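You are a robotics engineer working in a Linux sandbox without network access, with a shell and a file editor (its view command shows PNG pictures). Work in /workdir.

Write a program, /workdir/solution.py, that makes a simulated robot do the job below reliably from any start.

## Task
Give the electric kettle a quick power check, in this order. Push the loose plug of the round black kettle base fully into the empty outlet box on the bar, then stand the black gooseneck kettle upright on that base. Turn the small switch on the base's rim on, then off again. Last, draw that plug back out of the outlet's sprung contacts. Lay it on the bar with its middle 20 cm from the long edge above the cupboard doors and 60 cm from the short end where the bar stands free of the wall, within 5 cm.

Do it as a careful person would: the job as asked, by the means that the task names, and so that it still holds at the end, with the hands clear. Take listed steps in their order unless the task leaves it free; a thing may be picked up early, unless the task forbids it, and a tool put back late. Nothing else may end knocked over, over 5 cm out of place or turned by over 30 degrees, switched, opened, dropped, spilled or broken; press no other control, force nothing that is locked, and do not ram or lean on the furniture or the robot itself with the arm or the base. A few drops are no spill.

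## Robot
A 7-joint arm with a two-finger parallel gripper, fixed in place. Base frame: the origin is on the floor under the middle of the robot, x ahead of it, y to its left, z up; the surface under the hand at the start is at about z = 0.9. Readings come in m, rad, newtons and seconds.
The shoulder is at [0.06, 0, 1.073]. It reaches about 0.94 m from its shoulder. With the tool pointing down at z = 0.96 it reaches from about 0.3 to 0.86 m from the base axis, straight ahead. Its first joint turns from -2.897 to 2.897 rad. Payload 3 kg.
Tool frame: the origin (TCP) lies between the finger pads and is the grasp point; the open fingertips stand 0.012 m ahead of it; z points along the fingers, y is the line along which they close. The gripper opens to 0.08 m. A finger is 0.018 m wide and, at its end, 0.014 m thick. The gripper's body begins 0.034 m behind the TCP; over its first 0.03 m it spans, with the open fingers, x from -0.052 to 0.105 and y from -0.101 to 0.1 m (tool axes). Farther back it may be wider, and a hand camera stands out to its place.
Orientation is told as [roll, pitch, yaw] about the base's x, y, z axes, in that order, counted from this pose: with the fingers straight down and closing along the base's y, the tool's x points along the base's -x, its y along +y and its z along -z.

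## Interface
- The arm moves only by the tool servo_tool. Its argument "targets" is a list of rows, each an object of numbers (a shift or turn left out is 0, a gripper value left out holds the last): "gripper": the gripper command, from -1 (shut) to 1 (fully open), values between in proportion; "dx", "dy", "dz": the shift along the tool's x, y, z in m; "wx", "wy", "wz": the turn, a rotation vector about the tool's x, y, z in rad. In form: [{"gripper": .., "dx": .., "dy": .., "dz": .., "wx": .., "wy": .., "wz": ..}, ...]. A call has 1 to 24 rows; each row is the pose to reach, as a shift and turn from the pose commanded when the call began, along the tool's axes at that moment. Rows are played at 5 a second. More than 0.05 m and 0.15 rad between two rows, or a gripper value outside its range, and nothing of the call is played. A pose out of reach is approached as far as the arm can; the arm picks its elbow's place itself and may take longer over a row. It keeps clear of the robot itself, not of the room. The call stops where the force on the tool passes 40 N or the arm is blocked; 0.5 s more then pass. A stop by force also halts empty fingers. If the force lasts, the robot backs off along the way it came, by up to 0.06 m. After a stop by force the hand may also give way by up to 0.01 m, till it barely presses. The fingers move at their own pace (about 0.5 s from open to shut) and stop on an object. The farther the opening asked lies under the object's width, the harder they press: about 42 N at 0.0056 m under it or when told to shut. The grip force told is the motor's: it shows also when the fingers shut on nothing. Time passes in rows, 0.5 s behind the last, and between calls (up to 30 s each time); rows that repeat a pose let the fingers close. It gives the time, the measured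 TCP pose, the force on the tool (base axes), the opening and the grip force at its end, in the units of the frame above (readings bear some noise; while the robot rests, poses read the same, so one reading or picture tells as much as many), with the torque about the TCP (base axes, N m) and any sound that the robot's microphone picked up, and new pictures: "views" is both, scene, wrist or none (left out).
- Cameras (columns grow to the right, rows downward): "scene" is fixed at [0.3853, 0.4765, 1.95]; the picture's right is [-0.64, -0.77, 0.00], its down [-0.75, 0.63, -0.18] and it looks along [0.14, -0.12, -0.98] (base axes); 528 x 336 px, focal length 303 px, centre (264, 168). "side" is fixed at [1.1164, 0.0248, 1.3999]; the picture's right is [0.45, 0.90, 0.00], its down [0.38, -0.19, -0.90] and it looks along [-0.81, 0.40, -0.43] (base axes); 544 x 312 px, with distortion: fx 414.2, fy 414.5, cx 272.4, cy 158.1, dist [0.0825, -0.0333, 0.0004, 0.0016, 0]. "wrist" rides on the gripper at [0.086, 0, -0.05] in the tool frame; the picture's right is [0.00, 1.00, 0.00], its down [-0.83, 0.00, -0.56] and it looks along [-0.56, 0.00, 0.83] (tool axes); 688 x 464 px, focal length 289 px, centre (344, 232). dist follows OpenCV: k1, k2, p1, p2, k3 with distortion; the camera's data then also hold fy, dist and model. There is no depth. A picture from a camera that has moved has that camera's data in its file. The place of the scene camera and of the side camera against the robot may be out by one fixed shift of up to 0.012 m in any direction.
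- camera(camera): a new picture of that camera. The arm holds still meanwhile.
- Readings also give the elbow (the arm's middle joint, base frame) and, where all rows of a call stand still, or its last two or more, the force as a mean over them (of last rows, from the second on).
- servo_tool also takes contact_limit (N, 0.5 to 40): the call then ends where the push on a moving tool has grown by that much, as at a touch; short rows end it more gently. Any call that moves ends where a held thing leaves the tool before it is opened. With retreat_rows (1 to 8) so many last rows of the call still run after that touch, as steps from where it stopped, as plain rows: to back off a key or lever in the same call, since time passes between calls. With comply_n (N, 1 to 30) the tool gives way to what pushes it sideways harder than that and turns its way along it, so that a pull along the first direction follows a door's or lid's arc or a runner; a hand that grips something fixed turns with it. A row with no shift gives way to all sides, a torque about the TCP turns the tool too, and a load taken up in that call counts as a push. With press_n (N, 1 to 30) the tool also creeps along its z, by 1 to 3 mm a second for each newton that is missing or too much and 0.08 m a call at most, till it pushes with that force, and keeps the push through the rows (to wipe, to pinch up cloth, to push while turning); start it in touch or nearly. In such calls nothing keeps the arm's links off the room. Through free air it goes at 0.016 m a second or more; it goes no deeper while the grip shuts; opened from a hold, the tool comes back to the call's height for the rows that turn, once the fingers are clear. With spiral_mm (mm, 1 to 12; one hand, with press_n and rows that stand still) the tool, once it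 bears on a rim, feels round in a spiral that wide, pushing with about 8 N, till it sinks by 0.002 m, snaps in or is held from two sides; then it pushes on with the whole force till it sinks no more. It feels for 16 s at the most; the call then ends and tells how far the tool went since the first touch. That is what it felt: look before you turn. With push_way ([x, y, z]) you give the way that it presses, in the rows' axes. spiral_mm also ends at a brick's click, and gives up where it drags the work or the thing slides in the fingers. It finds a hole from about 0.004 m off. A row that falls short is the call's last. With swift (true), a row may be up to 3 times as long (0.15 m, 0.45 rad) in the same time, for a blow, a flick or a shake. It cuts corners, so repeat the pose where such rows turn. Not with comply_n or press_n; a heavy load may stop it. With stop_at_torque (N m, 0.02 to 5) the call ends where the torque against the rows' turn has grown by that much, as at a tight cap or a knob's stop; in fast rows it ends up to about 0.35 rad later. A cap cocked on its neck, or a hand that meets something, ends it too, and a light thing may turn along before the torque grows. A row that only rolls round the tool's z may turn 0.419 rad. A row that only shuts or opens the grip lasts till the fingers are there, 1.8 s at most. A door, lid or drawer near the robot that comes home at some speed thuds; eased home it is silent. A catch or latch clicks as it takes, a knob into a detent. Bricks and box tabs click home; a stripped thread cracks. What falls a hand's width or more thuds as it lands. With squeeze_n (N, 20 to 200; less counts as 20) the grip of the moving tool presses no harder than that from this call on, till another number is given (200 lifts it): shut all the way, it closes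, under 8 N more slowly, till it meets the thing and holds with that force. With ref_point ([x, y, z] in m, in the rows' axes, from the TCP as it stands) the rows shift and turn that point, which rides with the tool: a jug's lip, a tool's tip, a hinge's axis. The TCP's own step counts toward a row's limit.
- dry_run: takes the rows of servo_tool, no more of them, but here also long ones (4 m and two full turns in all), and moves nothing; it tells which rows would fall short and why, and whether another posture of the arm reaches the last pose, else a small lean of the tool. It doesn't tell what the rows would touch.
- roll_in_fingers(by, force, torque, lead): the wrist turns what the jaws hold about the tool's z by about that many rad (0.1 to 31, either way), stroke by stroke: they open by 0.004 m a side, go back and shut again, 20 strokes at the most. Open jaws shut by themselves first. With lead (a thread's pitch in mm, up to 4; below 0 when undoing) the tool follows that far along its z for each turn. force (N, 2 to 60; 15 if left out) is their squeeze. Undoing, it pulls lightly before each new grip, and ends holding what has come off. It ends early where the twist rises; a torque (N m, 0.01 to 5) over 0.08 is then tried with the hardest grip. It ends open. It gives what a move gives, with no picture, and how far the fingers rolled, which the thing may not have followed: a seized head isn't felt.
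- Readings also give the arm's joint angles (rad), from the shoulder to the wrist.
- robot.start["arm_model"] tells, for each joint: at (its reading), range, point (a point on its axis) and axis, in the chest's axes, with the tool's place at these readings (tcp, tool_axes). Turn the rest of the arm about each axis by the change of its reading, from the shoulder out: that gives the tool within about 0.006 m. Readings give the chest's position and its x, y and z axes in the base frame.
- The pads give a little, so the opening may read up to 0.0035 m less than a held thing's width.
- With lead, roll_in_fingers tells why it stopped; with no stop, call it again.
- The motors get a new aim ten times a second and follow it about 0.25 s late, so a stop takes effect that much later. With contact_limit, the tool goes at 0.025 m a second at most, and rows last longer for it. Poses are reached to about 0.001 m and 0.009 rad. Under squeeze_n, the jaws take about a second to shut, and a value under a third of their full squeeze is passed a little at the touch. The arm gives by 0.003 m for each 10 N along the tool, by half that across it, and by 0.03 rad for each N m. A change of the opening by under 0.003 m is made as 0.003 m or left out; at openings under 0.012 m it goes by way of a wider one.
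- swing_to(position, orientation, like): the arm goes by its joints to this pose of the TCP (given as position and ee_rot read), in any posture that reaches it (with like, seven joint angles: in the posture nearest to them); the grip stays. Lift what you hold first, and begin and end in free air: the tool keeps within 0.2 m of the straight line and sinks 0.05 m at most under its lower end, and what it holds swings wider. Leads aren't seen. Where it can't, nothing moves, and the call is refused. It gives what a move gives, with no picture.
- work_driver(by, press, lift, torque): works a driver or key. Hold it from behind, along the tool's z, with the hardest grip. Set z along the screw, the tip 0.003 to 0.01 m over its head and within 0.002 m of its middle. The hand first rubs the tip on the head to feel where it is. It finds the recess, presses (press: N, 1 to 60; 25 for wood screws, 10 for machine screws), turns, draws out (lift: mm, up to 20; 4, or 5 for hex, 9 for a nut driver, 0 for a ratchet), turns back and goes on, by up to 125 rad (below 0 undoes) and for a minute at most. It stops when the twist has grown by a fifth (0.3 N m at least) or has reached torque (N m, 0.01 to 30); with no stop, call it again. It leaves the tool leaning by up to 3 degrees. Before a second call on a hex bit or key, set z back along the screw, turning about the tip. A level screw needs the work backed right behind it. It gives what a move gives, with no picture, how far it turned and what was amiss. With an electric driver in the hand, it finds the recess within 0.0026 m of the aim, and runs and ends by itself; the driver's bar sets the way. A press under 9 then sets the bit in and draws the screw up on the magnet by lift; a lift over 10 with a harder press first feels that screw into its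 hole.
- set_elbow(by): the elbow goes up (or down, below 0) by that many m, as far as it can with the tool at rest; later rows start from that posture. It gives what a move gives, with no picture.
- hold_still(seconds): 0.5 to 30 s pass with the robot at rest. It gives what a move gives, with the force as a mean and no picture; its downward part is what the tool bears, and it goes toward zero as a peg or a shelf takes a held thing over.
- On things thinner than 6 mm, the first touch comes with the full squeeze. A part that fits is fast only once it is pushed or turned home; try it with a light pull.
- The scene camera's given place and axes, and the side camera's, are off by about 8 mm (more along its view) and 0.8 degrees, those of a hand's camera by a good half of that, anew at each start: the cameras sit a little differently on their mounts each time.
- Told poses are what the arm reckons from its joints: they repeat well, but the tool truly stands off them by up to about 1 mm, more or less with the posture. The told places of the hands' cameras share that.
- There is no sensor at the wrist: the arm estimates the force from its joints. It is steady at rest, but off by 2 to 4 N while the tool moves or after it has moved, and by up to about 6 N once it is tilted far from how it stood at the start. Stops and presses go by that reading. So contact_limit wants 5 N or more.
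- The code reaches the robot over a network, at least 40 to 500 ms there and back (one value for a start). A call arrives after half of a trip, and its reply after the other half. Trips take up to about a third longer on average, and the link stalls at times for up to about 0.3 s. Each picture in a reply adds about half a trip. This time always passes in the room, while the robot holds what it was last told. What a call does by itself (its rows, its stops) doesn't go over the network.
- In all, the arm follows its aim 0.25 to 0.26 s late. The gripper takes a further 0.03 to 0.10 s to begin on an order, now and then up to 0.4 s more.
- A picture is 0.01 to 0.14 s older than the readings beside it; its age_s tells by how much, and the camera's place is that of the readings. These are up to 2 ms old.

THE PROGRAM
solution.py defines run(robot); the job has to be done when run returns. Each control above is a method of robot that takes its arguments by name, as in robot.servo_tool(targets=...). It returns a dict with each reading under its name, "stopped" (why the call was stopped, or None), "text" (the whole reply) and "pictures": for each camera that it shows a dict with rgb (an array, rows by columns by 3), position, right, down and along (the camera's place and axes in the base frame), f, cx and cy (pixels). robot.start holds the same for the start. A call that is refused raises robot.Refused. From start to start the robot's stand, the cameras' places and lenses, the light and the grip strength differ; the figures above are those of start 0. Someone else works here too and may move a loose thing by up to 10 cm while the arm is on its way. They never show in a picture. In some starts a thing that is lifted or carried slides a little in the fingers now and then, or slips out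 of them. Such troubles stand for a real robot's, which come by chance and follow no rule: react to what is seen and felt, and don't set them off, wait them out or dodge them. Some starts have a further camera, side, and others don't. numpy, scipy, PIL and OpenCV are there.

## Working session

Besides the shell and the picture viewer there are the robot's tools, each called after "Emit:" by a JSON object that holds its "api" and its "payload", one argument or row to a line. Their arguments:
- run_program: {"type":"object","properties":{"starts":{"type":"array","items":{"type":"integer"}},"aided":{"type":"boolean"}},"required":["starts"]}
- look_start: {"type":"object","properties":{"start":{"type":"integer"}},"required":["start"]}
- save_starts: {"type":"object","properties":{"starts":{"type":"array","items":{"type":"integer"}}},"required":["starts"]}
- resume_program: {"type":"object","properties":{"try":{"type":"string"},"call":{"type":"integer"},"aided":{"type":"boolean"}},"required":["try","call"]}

Start 0 reads:
time: 0.0
position: [0.4009, 0.0889, 1.248]
ee_rot: [0.0, 0.002, -0.002]
force: [0.0, 0.0, 0.0]
ft_torque: [0.0, 0.0, 0.0]
finger_gap: 0.0801
grip_force: 0.1
joint angles: [0.157, -0.634, 0.068, 2.213, 0.042, 1.564, 0.213]
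elbow: [-0.0599, -0.0129, 1.3761]
chest position: [0.0002, 0.0001, 1.0729]
chest axes: [[1.0, 0.0, 0.0], [0.0, 1.0, 0.0], [0.0, 0.0, 1.0]]
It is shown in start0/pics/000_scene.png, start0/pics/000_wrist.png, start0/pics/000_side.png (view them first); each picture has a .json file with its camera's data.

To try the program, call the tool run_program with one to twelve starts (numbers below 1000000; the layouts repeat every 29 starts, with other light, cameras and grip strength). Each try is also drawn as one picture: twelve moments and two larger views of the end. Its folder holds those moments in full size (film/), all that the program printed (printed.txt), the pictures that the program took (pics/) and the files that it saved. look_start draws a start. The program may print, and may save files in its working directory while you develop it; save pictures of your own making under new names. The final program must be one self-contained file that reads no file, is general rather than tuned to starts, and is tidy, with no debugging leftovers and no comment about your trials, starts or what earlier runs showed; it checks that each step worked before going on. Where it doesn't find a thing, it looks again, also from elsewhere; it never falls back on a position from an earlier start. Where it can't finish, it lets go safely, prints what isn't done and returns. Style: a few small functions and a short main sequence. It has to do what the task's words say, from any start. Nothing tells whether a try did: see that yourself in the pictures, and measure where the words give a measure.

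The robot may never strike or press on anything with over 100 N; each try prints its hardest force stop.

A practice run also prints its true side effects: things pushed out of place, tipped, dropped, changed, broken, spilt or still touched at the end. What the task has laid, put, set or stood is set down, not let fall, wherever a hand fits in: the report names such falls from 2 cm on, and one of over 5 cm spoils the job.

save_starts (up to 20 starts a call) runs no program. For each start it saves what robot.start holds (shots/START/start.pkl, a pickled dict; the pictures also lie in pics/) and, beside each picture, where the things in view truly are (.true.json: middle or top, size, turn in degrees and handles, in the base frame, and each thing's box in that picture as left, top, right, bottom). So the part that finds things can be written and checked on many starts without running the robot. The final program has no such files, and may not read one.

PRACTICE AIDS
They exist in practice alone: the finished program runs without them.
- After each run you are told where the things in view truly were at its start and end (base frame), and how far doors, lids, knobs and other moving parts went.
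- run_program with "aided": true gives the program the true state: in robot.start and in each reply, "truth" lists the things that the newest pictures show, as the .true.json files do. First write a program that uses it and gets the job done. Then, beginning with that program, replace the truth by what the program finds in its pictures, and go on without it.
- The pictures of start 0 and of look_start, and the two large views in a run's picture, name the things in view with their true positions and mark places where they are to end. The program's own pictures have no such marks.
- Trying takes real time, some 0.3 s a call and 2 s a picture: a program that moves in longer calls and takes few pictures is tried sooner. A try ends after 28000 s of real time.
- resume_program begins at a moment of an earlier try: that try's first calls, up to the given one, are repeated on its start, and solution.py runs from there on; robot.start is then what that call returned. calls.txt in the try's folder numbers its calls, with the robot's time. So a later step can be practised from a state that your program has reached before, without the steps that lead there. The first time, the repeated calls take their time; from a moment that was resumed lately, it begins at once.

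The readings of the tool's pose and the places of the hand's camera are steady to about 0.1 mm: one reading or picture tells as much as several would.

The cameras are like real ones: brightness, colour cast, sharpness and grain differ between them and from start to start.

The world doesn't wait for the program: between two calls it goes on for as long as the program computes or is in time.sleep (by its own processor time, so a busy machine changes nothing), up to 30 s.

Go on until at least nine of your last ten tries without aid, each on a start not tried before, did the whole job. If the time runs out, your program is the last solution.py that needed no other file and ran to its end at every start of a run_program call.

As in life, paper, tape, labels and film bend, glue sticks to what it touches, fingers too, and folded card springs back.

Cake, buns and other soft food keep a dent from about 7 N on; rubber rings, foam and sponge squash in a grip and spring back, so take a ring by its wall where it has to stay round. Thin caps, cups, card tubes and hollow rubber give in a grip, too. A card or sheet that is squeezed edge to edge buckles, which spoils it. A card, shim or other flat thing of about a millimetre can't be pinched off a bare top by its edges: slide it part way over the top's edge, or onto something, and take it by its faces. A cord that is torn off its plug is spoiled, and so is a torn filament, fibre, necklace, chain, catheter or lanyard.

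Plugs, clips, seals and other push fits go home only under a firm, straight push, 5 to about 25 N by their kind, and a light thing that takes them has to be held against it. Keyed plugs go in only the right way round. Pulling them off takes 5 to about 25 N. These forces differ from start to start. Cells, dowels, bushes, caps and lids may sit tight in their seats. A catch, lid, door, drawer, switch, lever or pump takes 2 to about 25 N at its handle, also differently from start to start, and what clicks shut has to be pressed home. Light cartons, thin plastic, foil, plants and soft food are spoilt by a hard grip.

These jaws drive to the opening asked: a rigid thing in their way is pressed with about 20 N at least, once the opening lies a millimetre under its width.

```bash
cd /workdir; ls -laR . | head -50; cat start0/pics/*.json; nproc; python3 -V; pip list 2>/dev/null | head -50
```

```text
.:
total 16
drwxr-xr-x  4 agent agent 4096 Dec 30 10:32 .
drwxr-xr-x 22 root  root  4096 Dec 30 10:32 ..
drwxr-xr-x  2 agent agent 4096 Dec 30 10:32 pics
drwxr-xr-x  3 agent agent 4096 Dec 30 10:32 start0

./pics:
total 8
drwxr-xr-x 2 agent agent 4096 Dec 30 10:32 .
drwxr-xr-x 4 agent agent 4096 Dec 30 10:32 ..

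./start0:
total 12
drwxr-xr-x 3 agent agent 4096 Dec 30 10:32 .
drwxr-xr-x 4 agent agent 4096 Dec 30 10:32 ..
drwxr-xr-x 2 agent agent 4096 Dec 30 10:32 pics

./start0/pics:
total 916
drwxr-xr-x 2 agent agent   4096 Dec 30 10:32 .
drwxr-xr-x 3 agent agent   4096 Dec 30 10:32 ..
-rw-r--r-- 1 agent agent    195 Jan  1  1970 000_scene.json
-rw-r--r-- 1 agent agent 240001 Jan  1  1970 000_scene.png
-rw-r--r-- 1 agent agent    275 Jan  1  1970 000_side.json
-rw-r--r-- 1 agent agent 276414 Jan  1  1970 000_side.png
-rw-r--r-- 1 agent agent    195 Jan  1  1970 000_wrist.json
-rw-r--r-- 1 agent agent 394931 Jan  1  1970 000_wrist.png
{"position": [0.3853, 0.4765, 1.95], "right": [-0.6441, -0.765, 0.0], "down": [-0.7521, 0.6332, -0.1829], "along": [0.1399, -0.1178, -0.9831], "f": 302.6, "cx": 264.0, "cy": 168.0, "age_s": 0.11}{"position": [1.1164, 0.0248, 1.3999], "right": [0.4454, 0.8953, 0.0], "down": [0.3822, -0.1902, -0.9043], "along": [-0.8096, 0.4028, -0.4269], "f": 414.2, "cx": 272.4, "cy": 158.1, "fy": 414.5, "dist": [0.0825, -0.0333, 0.0004, 0.0016, 0], "model": "radial", "age_s": 0.114}{"position": [0.3137, 0.0888, 1.2974], "right": [0.0021, 1.0, 0.0024], "down": [0.8274, -0.0031, 0.5615], "along": [0.5615, 0.0008, -0.8274], "f": 289.1, "cx": 344.0, "cy": 232.0, "age_s": 0.037}2
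Python 3.13.15
```

View /workdir/start0/pics/000_scene.png

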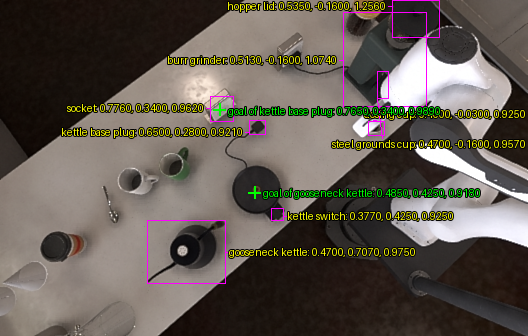

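View /workdir/start0/pics/000_wrist.png

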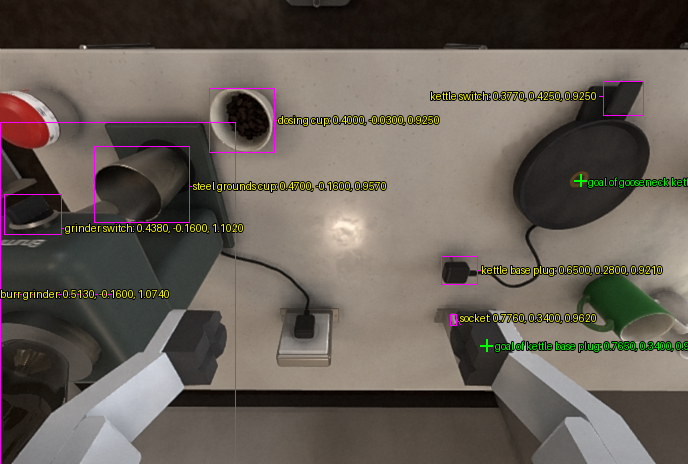

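View /workdir/start0/pics/000_side.png

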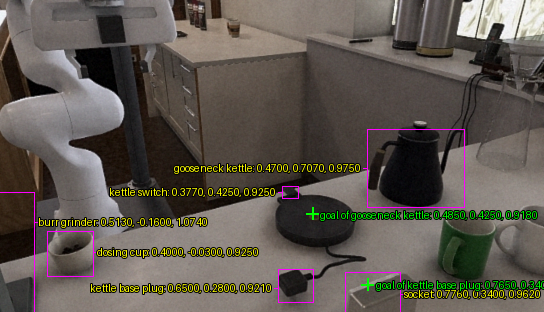

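Emit:
{"api": "save_starts", "payload": {
  "starts": [0,1,2,3,4,5,6,7,8,9,10,11,12,13,14,15,16,17,18,19]
}}

```text
shots/0: start.pkl, pics/000_scene.true.json, pics/000_wrist.true.json, pics/000_side.true.json
shots/1: start.pkl, pics/000_scene.true.json, pics/000_wrist.true.json, pics/000_side.true.json
shots/2: start.pkl, pics/000_scene.true.json, pics/000_wrist.true.json, pics/000_side.true.json
shots/3: start.pkl, pics/000_scene.true.json, pics/000_wrist.true.json, pics/000_side.true.json
shots/4: start.pkl, pics/000_scene.true.json, pics/000_wrist.true.json, pics/000_side.true.json
shots/5: start.pkl, pics/000_scene.true.json, pics/000_wrist.true.json, pics/000_side.true.json
shots/6: start.pkl, pics/000_scene.true.json, pics/000_wrist.true.json, pics/000_side.true.json
shots/7: start.pkl, pics/000_scene.true.json, pics/000_wrist.true.json, pics/000_side.true.json
shots/8: start.pkl, pics/000_scene.true.json, pics/000_wrist.true.json, pics/000_side.true.json
shots/9: start.pkl, pics/000_scene.true.json, pics/000_wrist.true.json, pics/000_side.true.json
shots/10: start.pkl, pics/000_scene.true.json, pics/000_wrist.true.json, pics/000_side.true.json
shots/11: start.pkl, pics/000_scene.true.json, pics/000_wrist.true.json, pics/000_side.true.json
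shots/12: start.pkl, pics/000_scene.true.json, pics/000_wrist.true.json, pics/000_side.true.json
shots/13: start.pkl, pics/000_scene.true.json, pics/000_wrist.true.json, pics/000_side.true.json
shots/14: start.pkl, pics/000_scene.true.json, pics/000_wrist.true.json, pics/000_side.true.json
shots/15: start.pkl, pics/000_scene.true.json, pics/000_wrist.true.json, pics/000_side.true.json
shots/16: start.pkl, pics/000_scene.true.json, pics/000_wrist.true.json, pics/000_side.true.json
shots/17: start.pkl, pics/000_scene.true.json, pics/000_wrist.true.json, pics/000_side.true.json
shots/18: start.pkl, pics/000_scene.true.json, pics/000_wrist.true.json, pics/000_side.true.json
shots/19: start.pkl, pics/000_scene.true.json, pics/000_wrist.true.json, pics/000_side.true.json
```

Emit:
{"api": "look_start", "payload": {
  "start": 1
}}

```text
time: 0.0
position: [0.223, 0.4464, 1.2716]
ee_rot: [0.0, 0.0, 0.0]
force: [0.0, 0.0, 0.0]
ft_torque: [0.0, 0.0, 0.0]
finger_gap: 0.08
grip_force: 0.1
joint angles: [1.194, -0.248, 0.023, 1.827, 0.005, 1.562, 1.216]
elbow: [0.0591, 0.0029, 1.3999]
chest position: [-0.0001, -0.0003, 1.0729]
chest axes: [[1.0, 0.0, 0.0], [0.0, 1.0, 0.0], [0.0, 0.0, 1.0]]
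pictures: runs/002_start1/pics/000_scene.png, runs/002_start1/pics/000_wrist.png, runs/002_start1/pics/000_side.png
```

Emit:
{"api": "save_starts", "payload": {
  "starts": [20,21,22,23,24,25,26,27,28,29,30,31,32,33,34,35,36,37,38,39]
}}

```text
shots/20: start.pkl, pics/000_scene.true.json, pics/000_wrist.true.json, pics/000_side.true.json
shots/21: start.pkl, pics/000_scene.true.json, pics/000_wrist.true.json, pics/000_side.true.json
shots/22: start.pkl, pics/000_scene.true.json, pics/000_wrist.true.json, pics/000_side.true.json
shots/23: start.pkl, pics/000_scene.true.json, pics/000_wrist.true.json, pics/000_side.true.json
shots/24: start.pkl, pics/000_scene.true.json, pics/000_wrist.true.json, pics/000_side.true.json
shots/25: start.pkl, pics/000_scene.true.json, pics/000_wrist.true.json, pics/000_side.true.json
shots/26: start.pkl, pics/000_scene.true.json, pics/000_wrist.true.json, pics/000_side.true.json
shots/27: start.pkl, pics/000_scene.true.json, pics/000_wrist.true.json, pics/000_side.true.json
shots/28: start.pkl, pics/000_scene.true.json, pics/000_wrist.true.json, pics/000_side.true.json
shots/29: start.pkl, pics/000_scene.true.json, pics/000_wrist.true.json, pics/000_side.true.json
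shots/30: start.pkl, pics/000_scene.true.json, pics/000_wrist.true.json, pics/000_side.true.json
shots/31: start.pkl, pics/000_scene.true.json, pics/000_wrist.true.json, pics/000_side.true.json
shots/32: start.pkl, pics/000_scene.true.json, pics/000_wrist.true.json, pics/000_side.true.json
shots/33: start.pkl, pics/000_scene.true.json, pics/000_wrist.true.json, pics/000_side.true.json
shots/34: start.pkl, pics/000_scene.true.json, pics/000_wrist.true.json, pics/000_side.true.json
shots/35: start.pkl, pics/000_scene.true.json, pics/000_wrist.true.json, pics/000_side.true.json
shots/36: start.pkl, pics/000_scene.true.json, pics/000_wrist.true.json, pics/000_side.true.json
shots/37: start.pkl, pics/000_scene.true.json, pics/000_wrist.true.json, pics/000_side.true.json
shots/38: start.pkl, pics/000_scene.true.json, pics/000_wrist.true.json, pics/000_side.true.json
shots/39: start.pkl, pics/000_scene.true.json, pics/000_wrist.true.json, pics/000_side.true.json
```

```bash
cd /workdir; ls shots/0/pics; cat shots/0/pics/*.true.json; python3 -c "
import pickle
d=pickle.load(open('shots/0/start.pkl','rb'))
for k,v in d.items():
    if k=='pictures':
        for c,p in v.items(): print(c,{a:(b if a!='rgb' else b.shape) for a,b in p.items()})
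    else: print(k,v)
"
```

```text
000_scene.json
000_scene.png
000_scene.true.json
000_side.json
000_side.png
000_side.true.json
000_wrist.json
000_wrist.png
000_wrist.true.json
{"time_s": 0.0, "things": [{"name": "kettle base plug", "centre": [0.65, 0.28, 0.921], "size": [0.036, 0.04, 0.043], "yaw": 180.0, "tilt": 1, "foot_top_z": [0.9, 0.943], "box": [249, 120, 265, 134]}, {"name": "socket", "centre": [0.776, 0.34, 0.962], "size": [0.084, 0.084, 0.022], "yaw": -90.0, "tilt": 90, "foot_top_z": [0.92, 1.004], "box": [210, 96, 233, 121]}, {"name": "gooseneck kettle", "centre": [0.47, 0.707, 0.975], "size": [0.267, 0.143, 0.151], "yaw": 90.0, "tilt": 0, "foot_top_z": [0.9, 1.051], "handles": [[0.47, 0.588, 0.985]], "box": [147, 220, 225, 283]}, {"name": "kettle's base", "top": [0.485, 0.425, 0.918], "size": [0.02, 0.02], "yaw": 90.0}, {"name": "kettle switch", "centre": [0.377, 0.425, 0.925], "handles": [[0.367, 0.425, 0.928]], "moves": "turns", "axis": [0.0, -1.0, 0.0], "pivot": [0.393, 0.425, 0.925], "now": -0.0, "shut_open": [0.0, 14.0], "box": [271, 208, 283, 220]}, {"name": "hopper lid", "centre": [0.535, -0.16, 1.256], "size": [0.12, 0.12, 0.03], "yaw": 90.0, "tilt": 0, "foot_top_z": [1.241, 1.271], "box": [392, 0, 439, 37]}, {"name": "grinder switch", "centre": [0.438, -0.16, 1.102], "handles": [[0.432, -0.16, 1.102]], "moves": "turns", "axis": [1.0, 0.0, 0.0], "pivot": [0.445, -0.16, 1.102], "now": 0.0, "shut_open": [0.0, 60.0]}, {"name": "dosing cup", "centre": [0.4, -0.03, 0.925], "size": [0.072, 0.07, 0.05], "yaw": 90.0, "tilt": 0, "foot_top_z": [0.9, 0.95], "box": [368, 121, 384, 135]}, {"name": "burr grinder", "centre": [0.513, -0.16, 1.074], "size": [0.13, 0.205, 0.347], "yaw": 90.0, "tilt": 0, "foot_top_z": [0.9, 1.247], "box": [343, 12, 426, 106]}, {"name":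 "steel grounds cup", "centre": [0.47, -0.16, 0.957], "size": [0.074, 0.072, 0.085], "yaw": 90.0, "tilt": 0, "foot_top_z": [0.914, 0.999], "box": [377, 71, 388, 98]}]}{"time_s": 0.0, "things": [{"name": "kettle base plug", "centre": [0.65, 0.28, 0.921], "size": [0.036, 0.04, 0.043], "yaw": 180.0, "tilt": 1, "foot_top_z": [0.9, 0.943], "box": [278, 269, 313, 302]}, {"name": "socket", "centre": [0.776, 0.34, 0.962], "size": [0.084, 0.084, 0.022], "yaw": -90.0, "tilt": 90, "foot_top_z": [0.92, 1.004], "box": [345, 272, 400, 318]}, {"name": "gooseneck kettle", "centre": [0.47, 0.707, 0.975], "size": [0.267, 0.143, 0.151], "yaw": 90.0, "tilt": 0, "foot_top_z": [0.9, 1.051], "handles": [[0.47, 0.588, 0.985]], "box": [367, 129, 464, 207]}, {"name": "kettle's base", "top": [0.485, 0.425, 0.918], "size": [0.02, 0.02], "yaw": 90.0}, {"name": "kettle switch", "centre": [0.377, 0.425, 0.925], "handles": [[0.367, 0.425, 0.928]], "moves": "turns", "axis": [0.0, -1.0, 0.0], "pivot": [0.393, 0.425, 0.925], "now": -0.0, "shut_open": [0.0, 14.0], "box": [282, 186, 298, 198]}, {"name": "hopper lid", "centre": [0.535, -0.16, 1.256], "size": [0.12, 0.12, 0.03], "yaw": 90.0, "tilt": 0, "foot_top_z": [1.241, 1.271]}, {"name": "grinder switch", "centre": [0.438, -0.16, 1.102], "handles": [[0.432, -0.16, 1.102]], "moves": "turns", "axis": [1.0, 0.0, 0.0], "pivot": [0.445, -0.16, 1.102], "now": 0.0, "shut_open": [0.0, 60.0]}, {"name": "dosing cup", "centre": [0.4, -0.03, 0.925], "size": [0.072, 0.07, 0.05], "yaw": 90.0, "tilt": 0, "foot_top_z": [0.9, 0.95], "box": [47, 231, 93, 276]}, {"name": "burr grinder", "centre": [0.513, -0.16, 1.074], "size": [0.13, 0.205, 0.347], "yaw": 90.0, "tilt": 0, "foot_top_z": [0.9, 1.247], "box": [-9, 192, 34, 321]}, {"name": "steel grounds cup", "centre": [0.47,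 -0.16, 0.957], "size": [0.074, 0.072, 0.085], "yaw": 90.0, "tilt": 0, "foot_top_z": [0.914, 0.999]}]}{"time_s": 0.0, "things": [{"name": "kettle base plug", "centre": [0.65, 0.28, 0.921], "size": [0.036, 0.04, 0.043], "yaw": 180.0, "tilt": 1, "foot_top_z": [0.9, 0.943], "box": [441, 256, 477, 284]}, {"name": "socket", "centre": [0.776, 0.34, 0.962], "size": [0.084, 0.084, 0.022], "yaw": -90.0, "tilt": 90, "foot_top_z": [0.92, 1.004], "box": [450, 314, 456, 325]}, {"name": "gooseneck kettle", "centre": [0.47, 0.707, 0.975], "size": [0.267, 0.143, 0.151], "yaw": 90.0, "tilt": 0, "foot_top_z": [0.9, 1.051], "handles": [[0.47, 0.588, 0.985]]}, {"name": "kettle's base", "top": [0.485, 0.425, 0.918], "size": [0.02, 0.02], "yaw": 90.0}, {"name": "kettle switch", "centre": [0.377, 0.425, 0.925], "handles": [[0.367, 0.425, 0.928]], "moves": "turns", "axis": [0.0, -1.0, 0.0], "pivot": [0.393, 0.425, 0.925], "now": -0.0, "shut_open": [0.0, 14.0], "box": [603, 81, 643, 115]}, {"name": "hopper lid", "centre": [0.535, -0.16, 1.256], "size": [0.12, 0.12, 0.03], "yaw": 90.0, "tilt": 0, "foot_top_z": [1.241, 1.271]}, {"name": "grinder switch", "centre": [0.438, -0.16, 1.102], "handles": [[0.432, -0.16, 1.102]], "moves": "turns", "axis": [1.0, 0.0, 0.0], "pivot": [0.445, -0.16, 1.102], "now": 0.0, "shut_open": [0.0, 60.0], "box": [4, 194, 61, 234]}, {"name": "dosing cup", "centre": [0.4, -0.03, 0.925], "size": [0.072, 0.07, 0.05], "yaw": 90.0, "tilt": 0, "foot_top_z": [0.9, 0.95], "box": [209, 88, 274, 152]}, {"name": "burr grinder", "centre": [0.513, -0.16, 1.074], "size": [0.13, 0.205, 0.347], "yaw": 90.0, "tilt": 0, "foot_top_z": [0.9, 1.247], "box": [0, 122, 235, 464]}, {"name": "steel grounds cup", "centre": [0.47, -0.16, 0.957], "size": [0.074, 0.072, 0.085], "yaw": 90.0, "tilt": 0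, "foot_top_z": [0.914, 0.999], "box": [94, 146, 189, 222]}]}stopped None
text time: 0.0
position: [0.4009, 0.0889, 1.248]
ee_rot: [0.0, 0.002, -0.002]
force: [0.0, 0.0, 0.0]
ft_torque: [0.0, 0.0, 0.0]
finger_gap: 0.0801
grip_force: 0.1
joint angles: [0.157, -0.634, 0.068, 2.213, 0.042, 1.564, 0.213]
elbow: [-0.0599, -0.0129, 1.3761]
chest position: [0.0002, 0.0001, 1.0729]
chest axes: [[1.0, 0.0, 0.0], [0.0, 1.0, 0.0], [0.0, 0.0, 1.0]]
time 0.0
position [0.4009, 0.0889, 1.248]
ee_rot [0.0, 0.002, -0.002]
force [0.0, 0.0, 0.0]
ft_torque [0.0, 0.0, 0.0]
finger_gap 0.0801
grip_force 0.1
joint angles [0.157, -0.634, 0.068, 2.213, 0.042, 1.564, 0.213]
elbow [-0.0599, -0.0129, 1.3761]
chest position [0.0002, 0.0001, 1.0729]
chest axes [[1.0, 0.0, 0.0], [0.0, 1.0, 0.0], [0.0, 0.0, 1.0]]
scene {'position': array([0.3853, 0.4765, 1.95  ]), 'right': array([-0.6441, -0.765 ,  0.    ]), 'down': array([-0.7521,  0.6332, -0.1829]), 'along': array([ 0.1399, -0.1178, -0.9831]), 'f': 302.6, 'cx': 264.0, 'cy': 168.0, 'age_s': 0.11, 'rgb': (336, 528, 3)}
wrist {'position': array([0.3137, 0.0888, 1.2974]), 'right': array([0.0021, 1.    , 0.0024]), 'down': array([ 0.8274, -0.0031,  0.5615]), 'along': array([ 5.615e-01,  8.000e-04, -8.274e-01]), 'f': 289.1, 'cx': 344.0, 'cy': 232.0, 'age_s': 0.037, 'rgb': (464, 688, 3)}
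side {'position': array([1.1164, 0.0248, 1.3999]), 'right': array([0.4454, 0.8953, 0.    ]), 'down': array([ 0.3822, -0.1902, -0.9043]), 'along': array([-0.8096,  0.4028, -0.4269]), 'f': 414.2, 'cx': 272.4, 'cy': 158.1, 'fy': 414.5, 'dist': array([ 0.0825, -0.0333,  0.0004,  0.0016,  0.    ]), 'model': 'radial', 'age_s': 0.114, 'rgb': (312, 544, 3)}
arm_model {'at': [0.15638, -0.63408, 0.06824, 2.2129, 0.04154, 1.56364, 0.21258], 'range': [[-2.86234, 2.86234], [-1.72788, 1.72788], [-2.86234, 2.86234], [0.10472, 3.03687], [-2.86234, 2.86234], [-0.57596, 3.12414], [-3.64774, 2.07694]], 'point': [[0.06, 0.0, 0.0], [0.06, 0.0, 0.0], [-0.1249, -0.0292, 0.2546], [-0.0603, -0.0133, 0.3033], [0.3152, 0.0705, 0.3823], [0.3152, 0.0705, 0.3823], [0.401, 0.089, 0.2751]], 'axis': [[0.0, 0.0, 1.0], [-0.1557, 0.9878, 0.0], [-0.5853, -0.0923, 0.8056], [-0.2096, 0.977, -0.0404], [0.9778, 0.2094, -0.0091], [-0.2094, 0.9778, 0.0012], [-0.0021, 0.0007, -1.0]], 'slides': [False, False, False, False, False, False, False], 'tcp': [0.4008, 0.0891, 0.1751], 'tool_axes': [[-1.0, 0.0017, 0.0021], [0.0017, 1.0, 0.0007], [-0.0021, 0.0007, -1.0]]}
```

```bash
cd /workdir; cat > lib_dev.py <<'E'
import pickle, json, glob, numpy as np
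def start(n): return pickle.load(open(f'/workdir/shots/{n}/start.pkl','rb'))
def truth(n):
    t={}
    for f in sorted(glob.glob(f'/workdir/shots/{n}/pics/*.true.json')):
        for th in json.load(open(f))['things']: t[th['name']]=th
    return t
E
python3 -c "
from lib_dev import *
for n in range(40):
    s=start(n); t=truth(n)
    g=lambda k,f:(t[k].get(f) if k in t else None)
    print(n,list(s['pictures'])[2:],'tcp',s['position'],s['ee_rot'][2],'| plug',g('kettle base plug','centre'),g('kettle base plug','yaw'),'| sock',g('socket','centre'),g('socket','yaw'),'| ket',g('gooseneck kettle','centre'),g('gooseneck kettle','yaw'),'| base',g(\"kettle's base\",'top'),g(\"kettle's base\",'yaw'),'sw',g('kettle switch','centre'),'| gr',g('burr grinder','centre'),g('burr grinder','yaw'))
"
python3 -c "
from lib_dev import *
from PIL import Image,ImageDraw
for cam,sz,cols in (('scene',(480,320),4),('wrist',(480,324),4)):
  for k in range(2):
    W=Image.new('RGB',(sz[0]*cols,sz[1]*4))
    for i in range(16):
        n=k*16+i
        im=Image.fromarray(start(n)['pictures'][cam]['rgb']).resize(sz)
        ImageDraw.Draw(im).text((4,4),str(n),fill=(255,255,0))
        W.paste(im,((i%cols)*sz[0],(i//cols)*sz[1]))
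    W.save(f'/tmp/m_{cam}{k}.png')
"
```

```text
0 ['side'] tcp [0.4009, 0.0889, 1.248] -0.002 | plug [0.65, 0.28, 0.921] 180.0 | sock [0.776, 0.34, 0.962] -90.0 | ket [0.47, 0.707, 0.975] 90.0 | base [0.485, 0.425, 0.918] 90.0 sw [0.377, 0.425, 0.925] | gr [0.513, -0.16, 1.074] 90.0
1 ['side'] tcp [0.223, 0.4464, 1.2716] 0.0 | plug [0.6, 0.33, 0.921] 180.0 | sock [0.726, 0.39, 0.962] -90.0 | ket [0.42, 0.757, 0.975] 90.0 | base [0.435, 0.475, 0.918] 90.0 sw [0.327, 0.475, 0.925] | gr None None
2 ['side'] tcp [0.4103, -0.0077, 1.215] 0.0 | plug [0.6, 0.28, 0.921] 180.0 | sock [0.726, 0.34, 0.962] -90.0 | ket [0.42, 0.707, 0.975] 90.0 | base [0.435, 0.425, 0.918] 90.0 sw [0.327, 0.425, 0.925] | gr [0.463, -0.16, 1.074] 90.0
3 ['side'] tcp [0.4532, -0.0495, 1.2629] 0.0 | plug [0.65, 0.281, 0.921] 180.0 | sock [0.776, 0.34, 0.962] -90.0 | ket [0.47, 0.707, 0.975] 90.0 | base [0.485, 0.425, 0.918] 90.0 sw [0.377, 0.425, 0.925] | gr [0.513, -0.16, 1.074] 90.0
4 ['side'] tcp [0.3999, 0.0936, 1.2291] 0.002 | plug [0.6, 0.33, 0.921] 180.0 | sock [0.726, 0.39, 0.962] -90.0 | ket [0.42, 0.757, 0.975] 90.0 | base [0.435, 0.475, 0.918] 90.0 sw [0.327, 0.475, 0.925] | gr [0.463, -0.11, 1.074] 90.0
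5 ['side'] tcp [0.3765, 0.1294, 1.2146] -0.001 | plug [0.6, 0.28, 0.921] 180.0 | sock [0.726, 0.34, 0.962] -90.0 | ket [0.42, 0.707, 0.975] 90.0 | base [0.435, 0.425, 0.918] 90.0 sw [0.327, 0.425, 0.925] | gr [0.463, -0.16, 1.074] 90.0
6 ['side'] tcp [0.4786, 0.1936, 1.3176] -0.002 | plug [0.65, 0.28, 0.921] 180.0 | sock [0.776, 0.34, 0.962] -90.0 | ket [0.47, 0.707, 0.975] 90.0 | base [0.485, 0.425, 0.918] 90.0 sw [0.377, 0.425, 0.925] | gr None None
7 ['side'] tcp [0.4502, 0.2689, 1.2304] 0.002 | plug [0.6, 0.33, 0.921] 180.0 | sock [0.726, 0.39, 0.962] -90.0 | ket [0.42, 0.757, 0.975] 90.0 | base [0.435, 0.475, 0.918] 90.0 sw [0.327, 0.475, 0.925] | gr [0.463, -0.11, 1.074] 90.0
8 ['side'] tcp [0.4097, -0.0319, 1.2141] 0.0 | plug [0.6, 0.281, 0.921] 180.0 | sock [0.726, 0.34, 0.962] -90.0 | ket [0.42, 0.707, 0.975] 90.0 | base [0.435, 0.425, 0.918] 90.0 sw [0.327, 0.425, 0.925] | gr [0.463, -0.16, 1.074] 90.0
9 ['side'] tcp [0.3654, 0.1688, 1.2299] 0.0 | plug [0.65, 0.28, 0.921] 180.0 | sock [0.776, 0.34, 0.962] -90.0 | ket [0.47, 0.707, 0.975] 90.0 | base [0.485, 0.425, 0.918] 90.0 sw [0.377, 0.425, 0.925] | gr [0.513, -0.16, 1.074] 90.0
10 ['side'] tcp [0.387, 0.1941, 1.2175] 0.0 | plug [0.6, 0.33, 0.921] 180.0 | sock [0.726, 0.39, 0.962] -90.0 | ket [0.42, 0.757, 0.975] 90.0 | base [0.435, 0.475, 0.918] 90.0 sw [0.327, 0.475, 0.925] | gr [0.463, -0.11, 1.074] 90.0
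11 ['side'] tcp [0.098, 0.4095, 1.224] 0.002 | plug [0.6, 0.281, 0.921] 180.0 | sock [0.726, 0.34, 0.962] -90.0 | ket [0.42, 0.707, 0.975] 90.0 | base [0.435, 0.425, 0.918] 90.0 sw [0.327, 0.425, 0.925] | gr None None
12 ['side'] tcp [0.3614, 0.4192, 1.2967] 0.0 | plug [0.65, 0.28, 0.921] 180.0 | sock [0.776, 0.34, 0.962] -90.0 | ket [0.47, 0.707, 0.975] 90.0 | base [0.485, 0.425, 0.918] 90.0 sw [0.377, 0.425, 0.925] | gr None None
13 ['side'] tcp [0.0336, 0.5021, 1.2683] 0.002 | plug [0.6, 0.331, 0.921] 180.0 | sock [0.726, 0.39, 0.962] -90.0 | ket [0.42, 0.757, 0.975] 90.0 | base [0.435, 0.475, 0.918] 90.0 sw [0.327, 0.475, 0.925] | gr None None
14 ['side'] tcp [0.4368, 0.3339, 1.3096] 0.0 | plug [0.6, 0.28, 0.921] 180.0 | sock [0.726, 0.34, 0.962] -90.0 | ket [0.42, 0.707, 0.975] 90.0 | base [0.435, 0.425, 0.918] 90.0 sw [0.327, 0.425, 0.925] | gr None None
15 ['side'] tcp [0.4529, 0.1089, 1.2868] 0.0 | plug [0.65, 0.28, 0.921] 180.0 | sock [0.776, 0.34, 0.962] -90.0 | ket [0.47, 0.707, 0.975] 90.0 | base [0.485, 0.425, 0.918] 90.0 sw [0.377, 0.425, 0.925] | gr [0.513, -0.16, 1.074] 90.0
16 ['side'] tcp [0.5094, 0.0541, 1.3188] 0.0 | plug [0.6, 0.33, 0.921] 180.0 | sock [0.726, 0.39, 0.962] -90.0 | ket [0.42, 0.757, 0.975] 90.0 | base [0.435, 0.475, 0.918] 90.0 sw [0.327, 0.475, 0.925] | gr [0.463, -0.11, 1.074] 90.0
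17 ['side'] tcp [0.3985, 0.0986, 1.2448] 0.0 | plug [0.6, 0.28, 0.921] 180.0 | sock [0.726, 0.34, 0.962] -90.0 | ket [0.42, 0.707, 0.975] 90.0 | base [0.435, 0.425, 0.918] 90.0 sw [0.327, 0.425, 0.925] | gr [0.463, -0.16, 1.074] 90.0
18 ['side'] tcp [0.2687, 0.4862, 1.2762] 0.0 | plug [0.6, 0.33, 0.921] 180.0 | sock [0.726, 0.39, 0.962] -90.0 | ket [0.42, 0.757, 0.975] 90.0 | base [0.435, 0.475, 0.918] 90.0 sw [0.327, 0.475, 0.925] | gr None None
19 ['side'] tcp [0.185, 0.5199, 1.2735] 0.0 | plug [0.6, 0.28, 0.921] 180.0 | sock [0.726, 0.34, 0.962] -90.0 | ket [0.42, 0.707, 0.975] 90.0 | base [0.435, 0.425, 0.918] 90.0 sw [0.327, 0.425, 0.925] | gr None None
20 ['side'] tcp [0.2743, 0.4559, 1.2805] 0.0 | plug [0.6, 0.33, 0.921] 180.0 | sock [0.726, 0.39, 0.962] -90.0 | ket [0.42, 0.757, 0.975] 90.0 | base [0.435, 0.475, 0.918] 90.0 sw [0.327, 0.475, 0.925] | gr None None
21 ['side'] tcp [0.3717, 0.3839, 1.257] 0.0 | plug [0.6, 0.28, 0.921] 180.0 | sock [0.726, 0.34, 0.962] -90.0 | ket [0.42, 0.707, 0.975] 90.0 | base [0.435, 0.425, 0.918] 90.0 sw [0.327, 0.425, 0.925] | gr None None
22 ['side'] tcp [0.4054, 0.293, 1.2187] 0.0 | plug [0.6, 0.28, 0.921] 180.0 | sock [0.726, 0.34, 0.962] -90.0 | ket [0.42, 0.707, 0.975] 90.0 | base [0.435, 0.425, 0.918] 90.0 sw [0.327, 0.425, 0.925] | gr None None
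23 ['side'] tcp [0.3767, 0.0902, 1.2749] 0.001 | plug [0.6, 0.28, 0.921] 180.0 | sock [0.726, 0.34, 0.962] -90.0 | ket [0.42, 0.707, 0.975] 90.0 | base [0.435, 0.425, 0.918] 90.0 sw [0.327, 0.425, 0.925] | gr [0.463, -0.16, 1.074] 90.0
24 ['side'] tcp [0.3774, 0.1548, 1.2835] -0.002 | plug [0.6, 0.281, 0.921] 180.0 | sock [0.726, 0.34, 0.962] -90.0 | ket [0.42, 0.707, 0.975] 90.0 | base [0.435, 0.425, 0.918] 90.0 sw [0.327, 0.425, 0.925] | gr [0.463, -0.16, 1.074] 90.0
25 ['side'] tcp [0.1153, 0.4566, 1.3209] 0.002 | plug [0.6, 0.281, 0.921] 180.0 | sock [0.726, 0.34, 0.962] -90.0 | ket [0.42, 0.707, 0.975] 90.0 | base [0.435, 0.425, 0.918] 90.0 sw [0.327, 0.425, 0.925] | gr None None
26 ['side'] tcp [0.3246, 0.2652, 1.2912] 0.0 | plug [0.6, 0.28, 0.921] 180.0 | sock [0.726, 0.34, 0.962] -90.0 | ket [0.42, 0.707, 0.975] 90.0 | base [0.435, 0.425, 0.918] 90.0 sw [0.327, 0.425, 0.925] | gr None None
27 ['side'] tcp [0.3546, 0.2929, 1.2996] 0.0 | plug [0.6, 0.28, 0.921] 180.0 | sock [0.726, 0.34, 0.962] -90.0 | ket [0.42, 0.707, 0.975] 90.0 | base [0.435, 0.425, 0.918] 90.0 sw [0.327, 0.425, 0.925] | gr None None
28 ['side'] tcp [0.4329, 0.0514, 1.2358] -0.002 | plug [0.6, 0.28, 0.921] 180.0 | sock [0.726, 0.34, 0.962] -90.0 | ket [0.42, 0.707, 0.975] 90.0 | base [0.435, 0.425, 0.918] 90.0 sw [0.327, 0.425, 0.925] | gr [0.463, -0.16, 1.074] 90.0
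29 ['side'] tcp [0.4615, 0.272, 1.2905] 0.0 | plug [0.65, 0.28, 0.921] 180.0 | sock [0.776, 0.34, 0.962] -90.0 | ket [0.47, 0.707, 0.975] 90.0 | base [0.485, 0.425, 0.918] 90.0 sw [0.377, 0.425, 0.925] | gr None None
30 ['side'] tcp [0.3207, 0.2865, 1.2184] 0.0 | plug [0.6, 0.33, 0.921] 180.0 | sock [0.726, 0.39, 0.962] -90.0 | ket [0.42, 0.757, 0.975] 90.0 | base [0.435, 0.475, 0.918] 90.0 sw [0.327, 0.475, 0.925] | gr None None
31 ['side'] tcp [0.3554, 0.3665, 1.2376] 0.0 | plug [0.6, 0.28, 0.921] 180.0 | sock [0.726, 0.34, 0.962] -90.0 | ket [0.42, 0.707, 0.975] 90.0 | base [0.435, 0.425, 0.918] 90.0 sw [0.327, 0.425, 0.925] | gr None None
32 ['side'] tcp [0.4773, 0.0775, 1.2215] 0.0 | plug [0.65, 0.28, 0.921] 180.0 | sock [0.776, 0.34, 0.962] -90.0 | ket [0.47, 0.707, 0.975] 90.0 | base [0.485, 0.425, 0.918] 90.0 sw [0.377, 0.425, 0.925] | gr [0.513, -0.16, 1.074] 90.0
33 ['side'] tcp [0.4097, 0.2604, 1.2775] 0.0 | plug [0.6, 0.33, 0.921] 180.0 | sock [0.726, 0.39, 0.962] -90.0 | ket [0.42, 0.757, 0.975] 90.0 | base [0.435, 0.475, 0.918] 90.0 sw [0.327, 0.475, 0.925] | gr [0.463, -0.11, 1.074] 90.0
34 ['side'] tcp [0.2003, 0.4624, 1.3025] -0.002 | plug [0.6, 0.28, 0.921] 180.0 | sock [0.726, 0.34, 0.962] -90.0 | ket [0.42, 0.707, 0.975] 90.0 | base [0.435, 0.425, 0.918] 90.0 sw [0.327, 0.425, 0.925] | gr None None
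35 ['side'] tcp [0.4301, 0.07, 1.2458] -0.004 | plug [0.65, 0.28, 0.921] 180.0 | sock [0.776, 0.34, 0.962] -90.0 | ket [0.47, 0.707, 0.975] 90.0 | base [0.485, 0.425, 0.918] 90.0 sw [0.377, 0.425, 0.925] | gr [0.513, -0.16, 1.074] 90.0
36 ['side'] tcp [0.3912, 0.2925, 1.216] 0.0 | plug [0.6, 0.33, 0.921] 180.0 | sock [0.726, 0.39, 0.962] -90.0 | ket [0.42, 0.757, 0.975] 90.0 | base [0.435, 0.475, 0.918] 90.0 sw [0.327, 0.475, 0.925] | gr [0.463, -0.11, 1.074] 90.0
37 ['side'] tcp [0.4689, 0.0552, 1.2975] 0.0 | plug [0.6, 0.28, 0.921] 180.0 | sock [0.726, 0.34, 0.962] -90.0 | ket [0.42, 0.707, 0.975] 90.0 | base [0.435, 0.425, 0.918] 90.0 sw [0.327, 0.425, 0.925] | gr [0.463, -0.16, 1.074] 90.0
38 ['side'] tcp [0.5348, 0.1311, 1.2454] 0.0 | plug [0.65, 0.28, 0.921] 180.0 | sock [0.776, 0.34, 0.962] -90.0 | ket [0.47, 0.707, 0.975] 90.0 | base [0.485, 0.425, 0.918] 90.0 sw [0.377, 0.425, 0.925] | gr [0.513, -0.16, 1.074] 90.0
39 ['side'] tcp [0.4253, 0.0951, 1.2525] 0.0 | plug [0.6, 0.33, 0.921] 180.0 | sock [0.726, 0.39, 0.962] -90.0 | ket [0.42, 0.757, 0.975] 90.0 | base [0.435, 0.475, 0.918] 90.0 sw [0.327, 0.475, 0.925] | gr [0.463, -0.11, 1.074] 90.0
```

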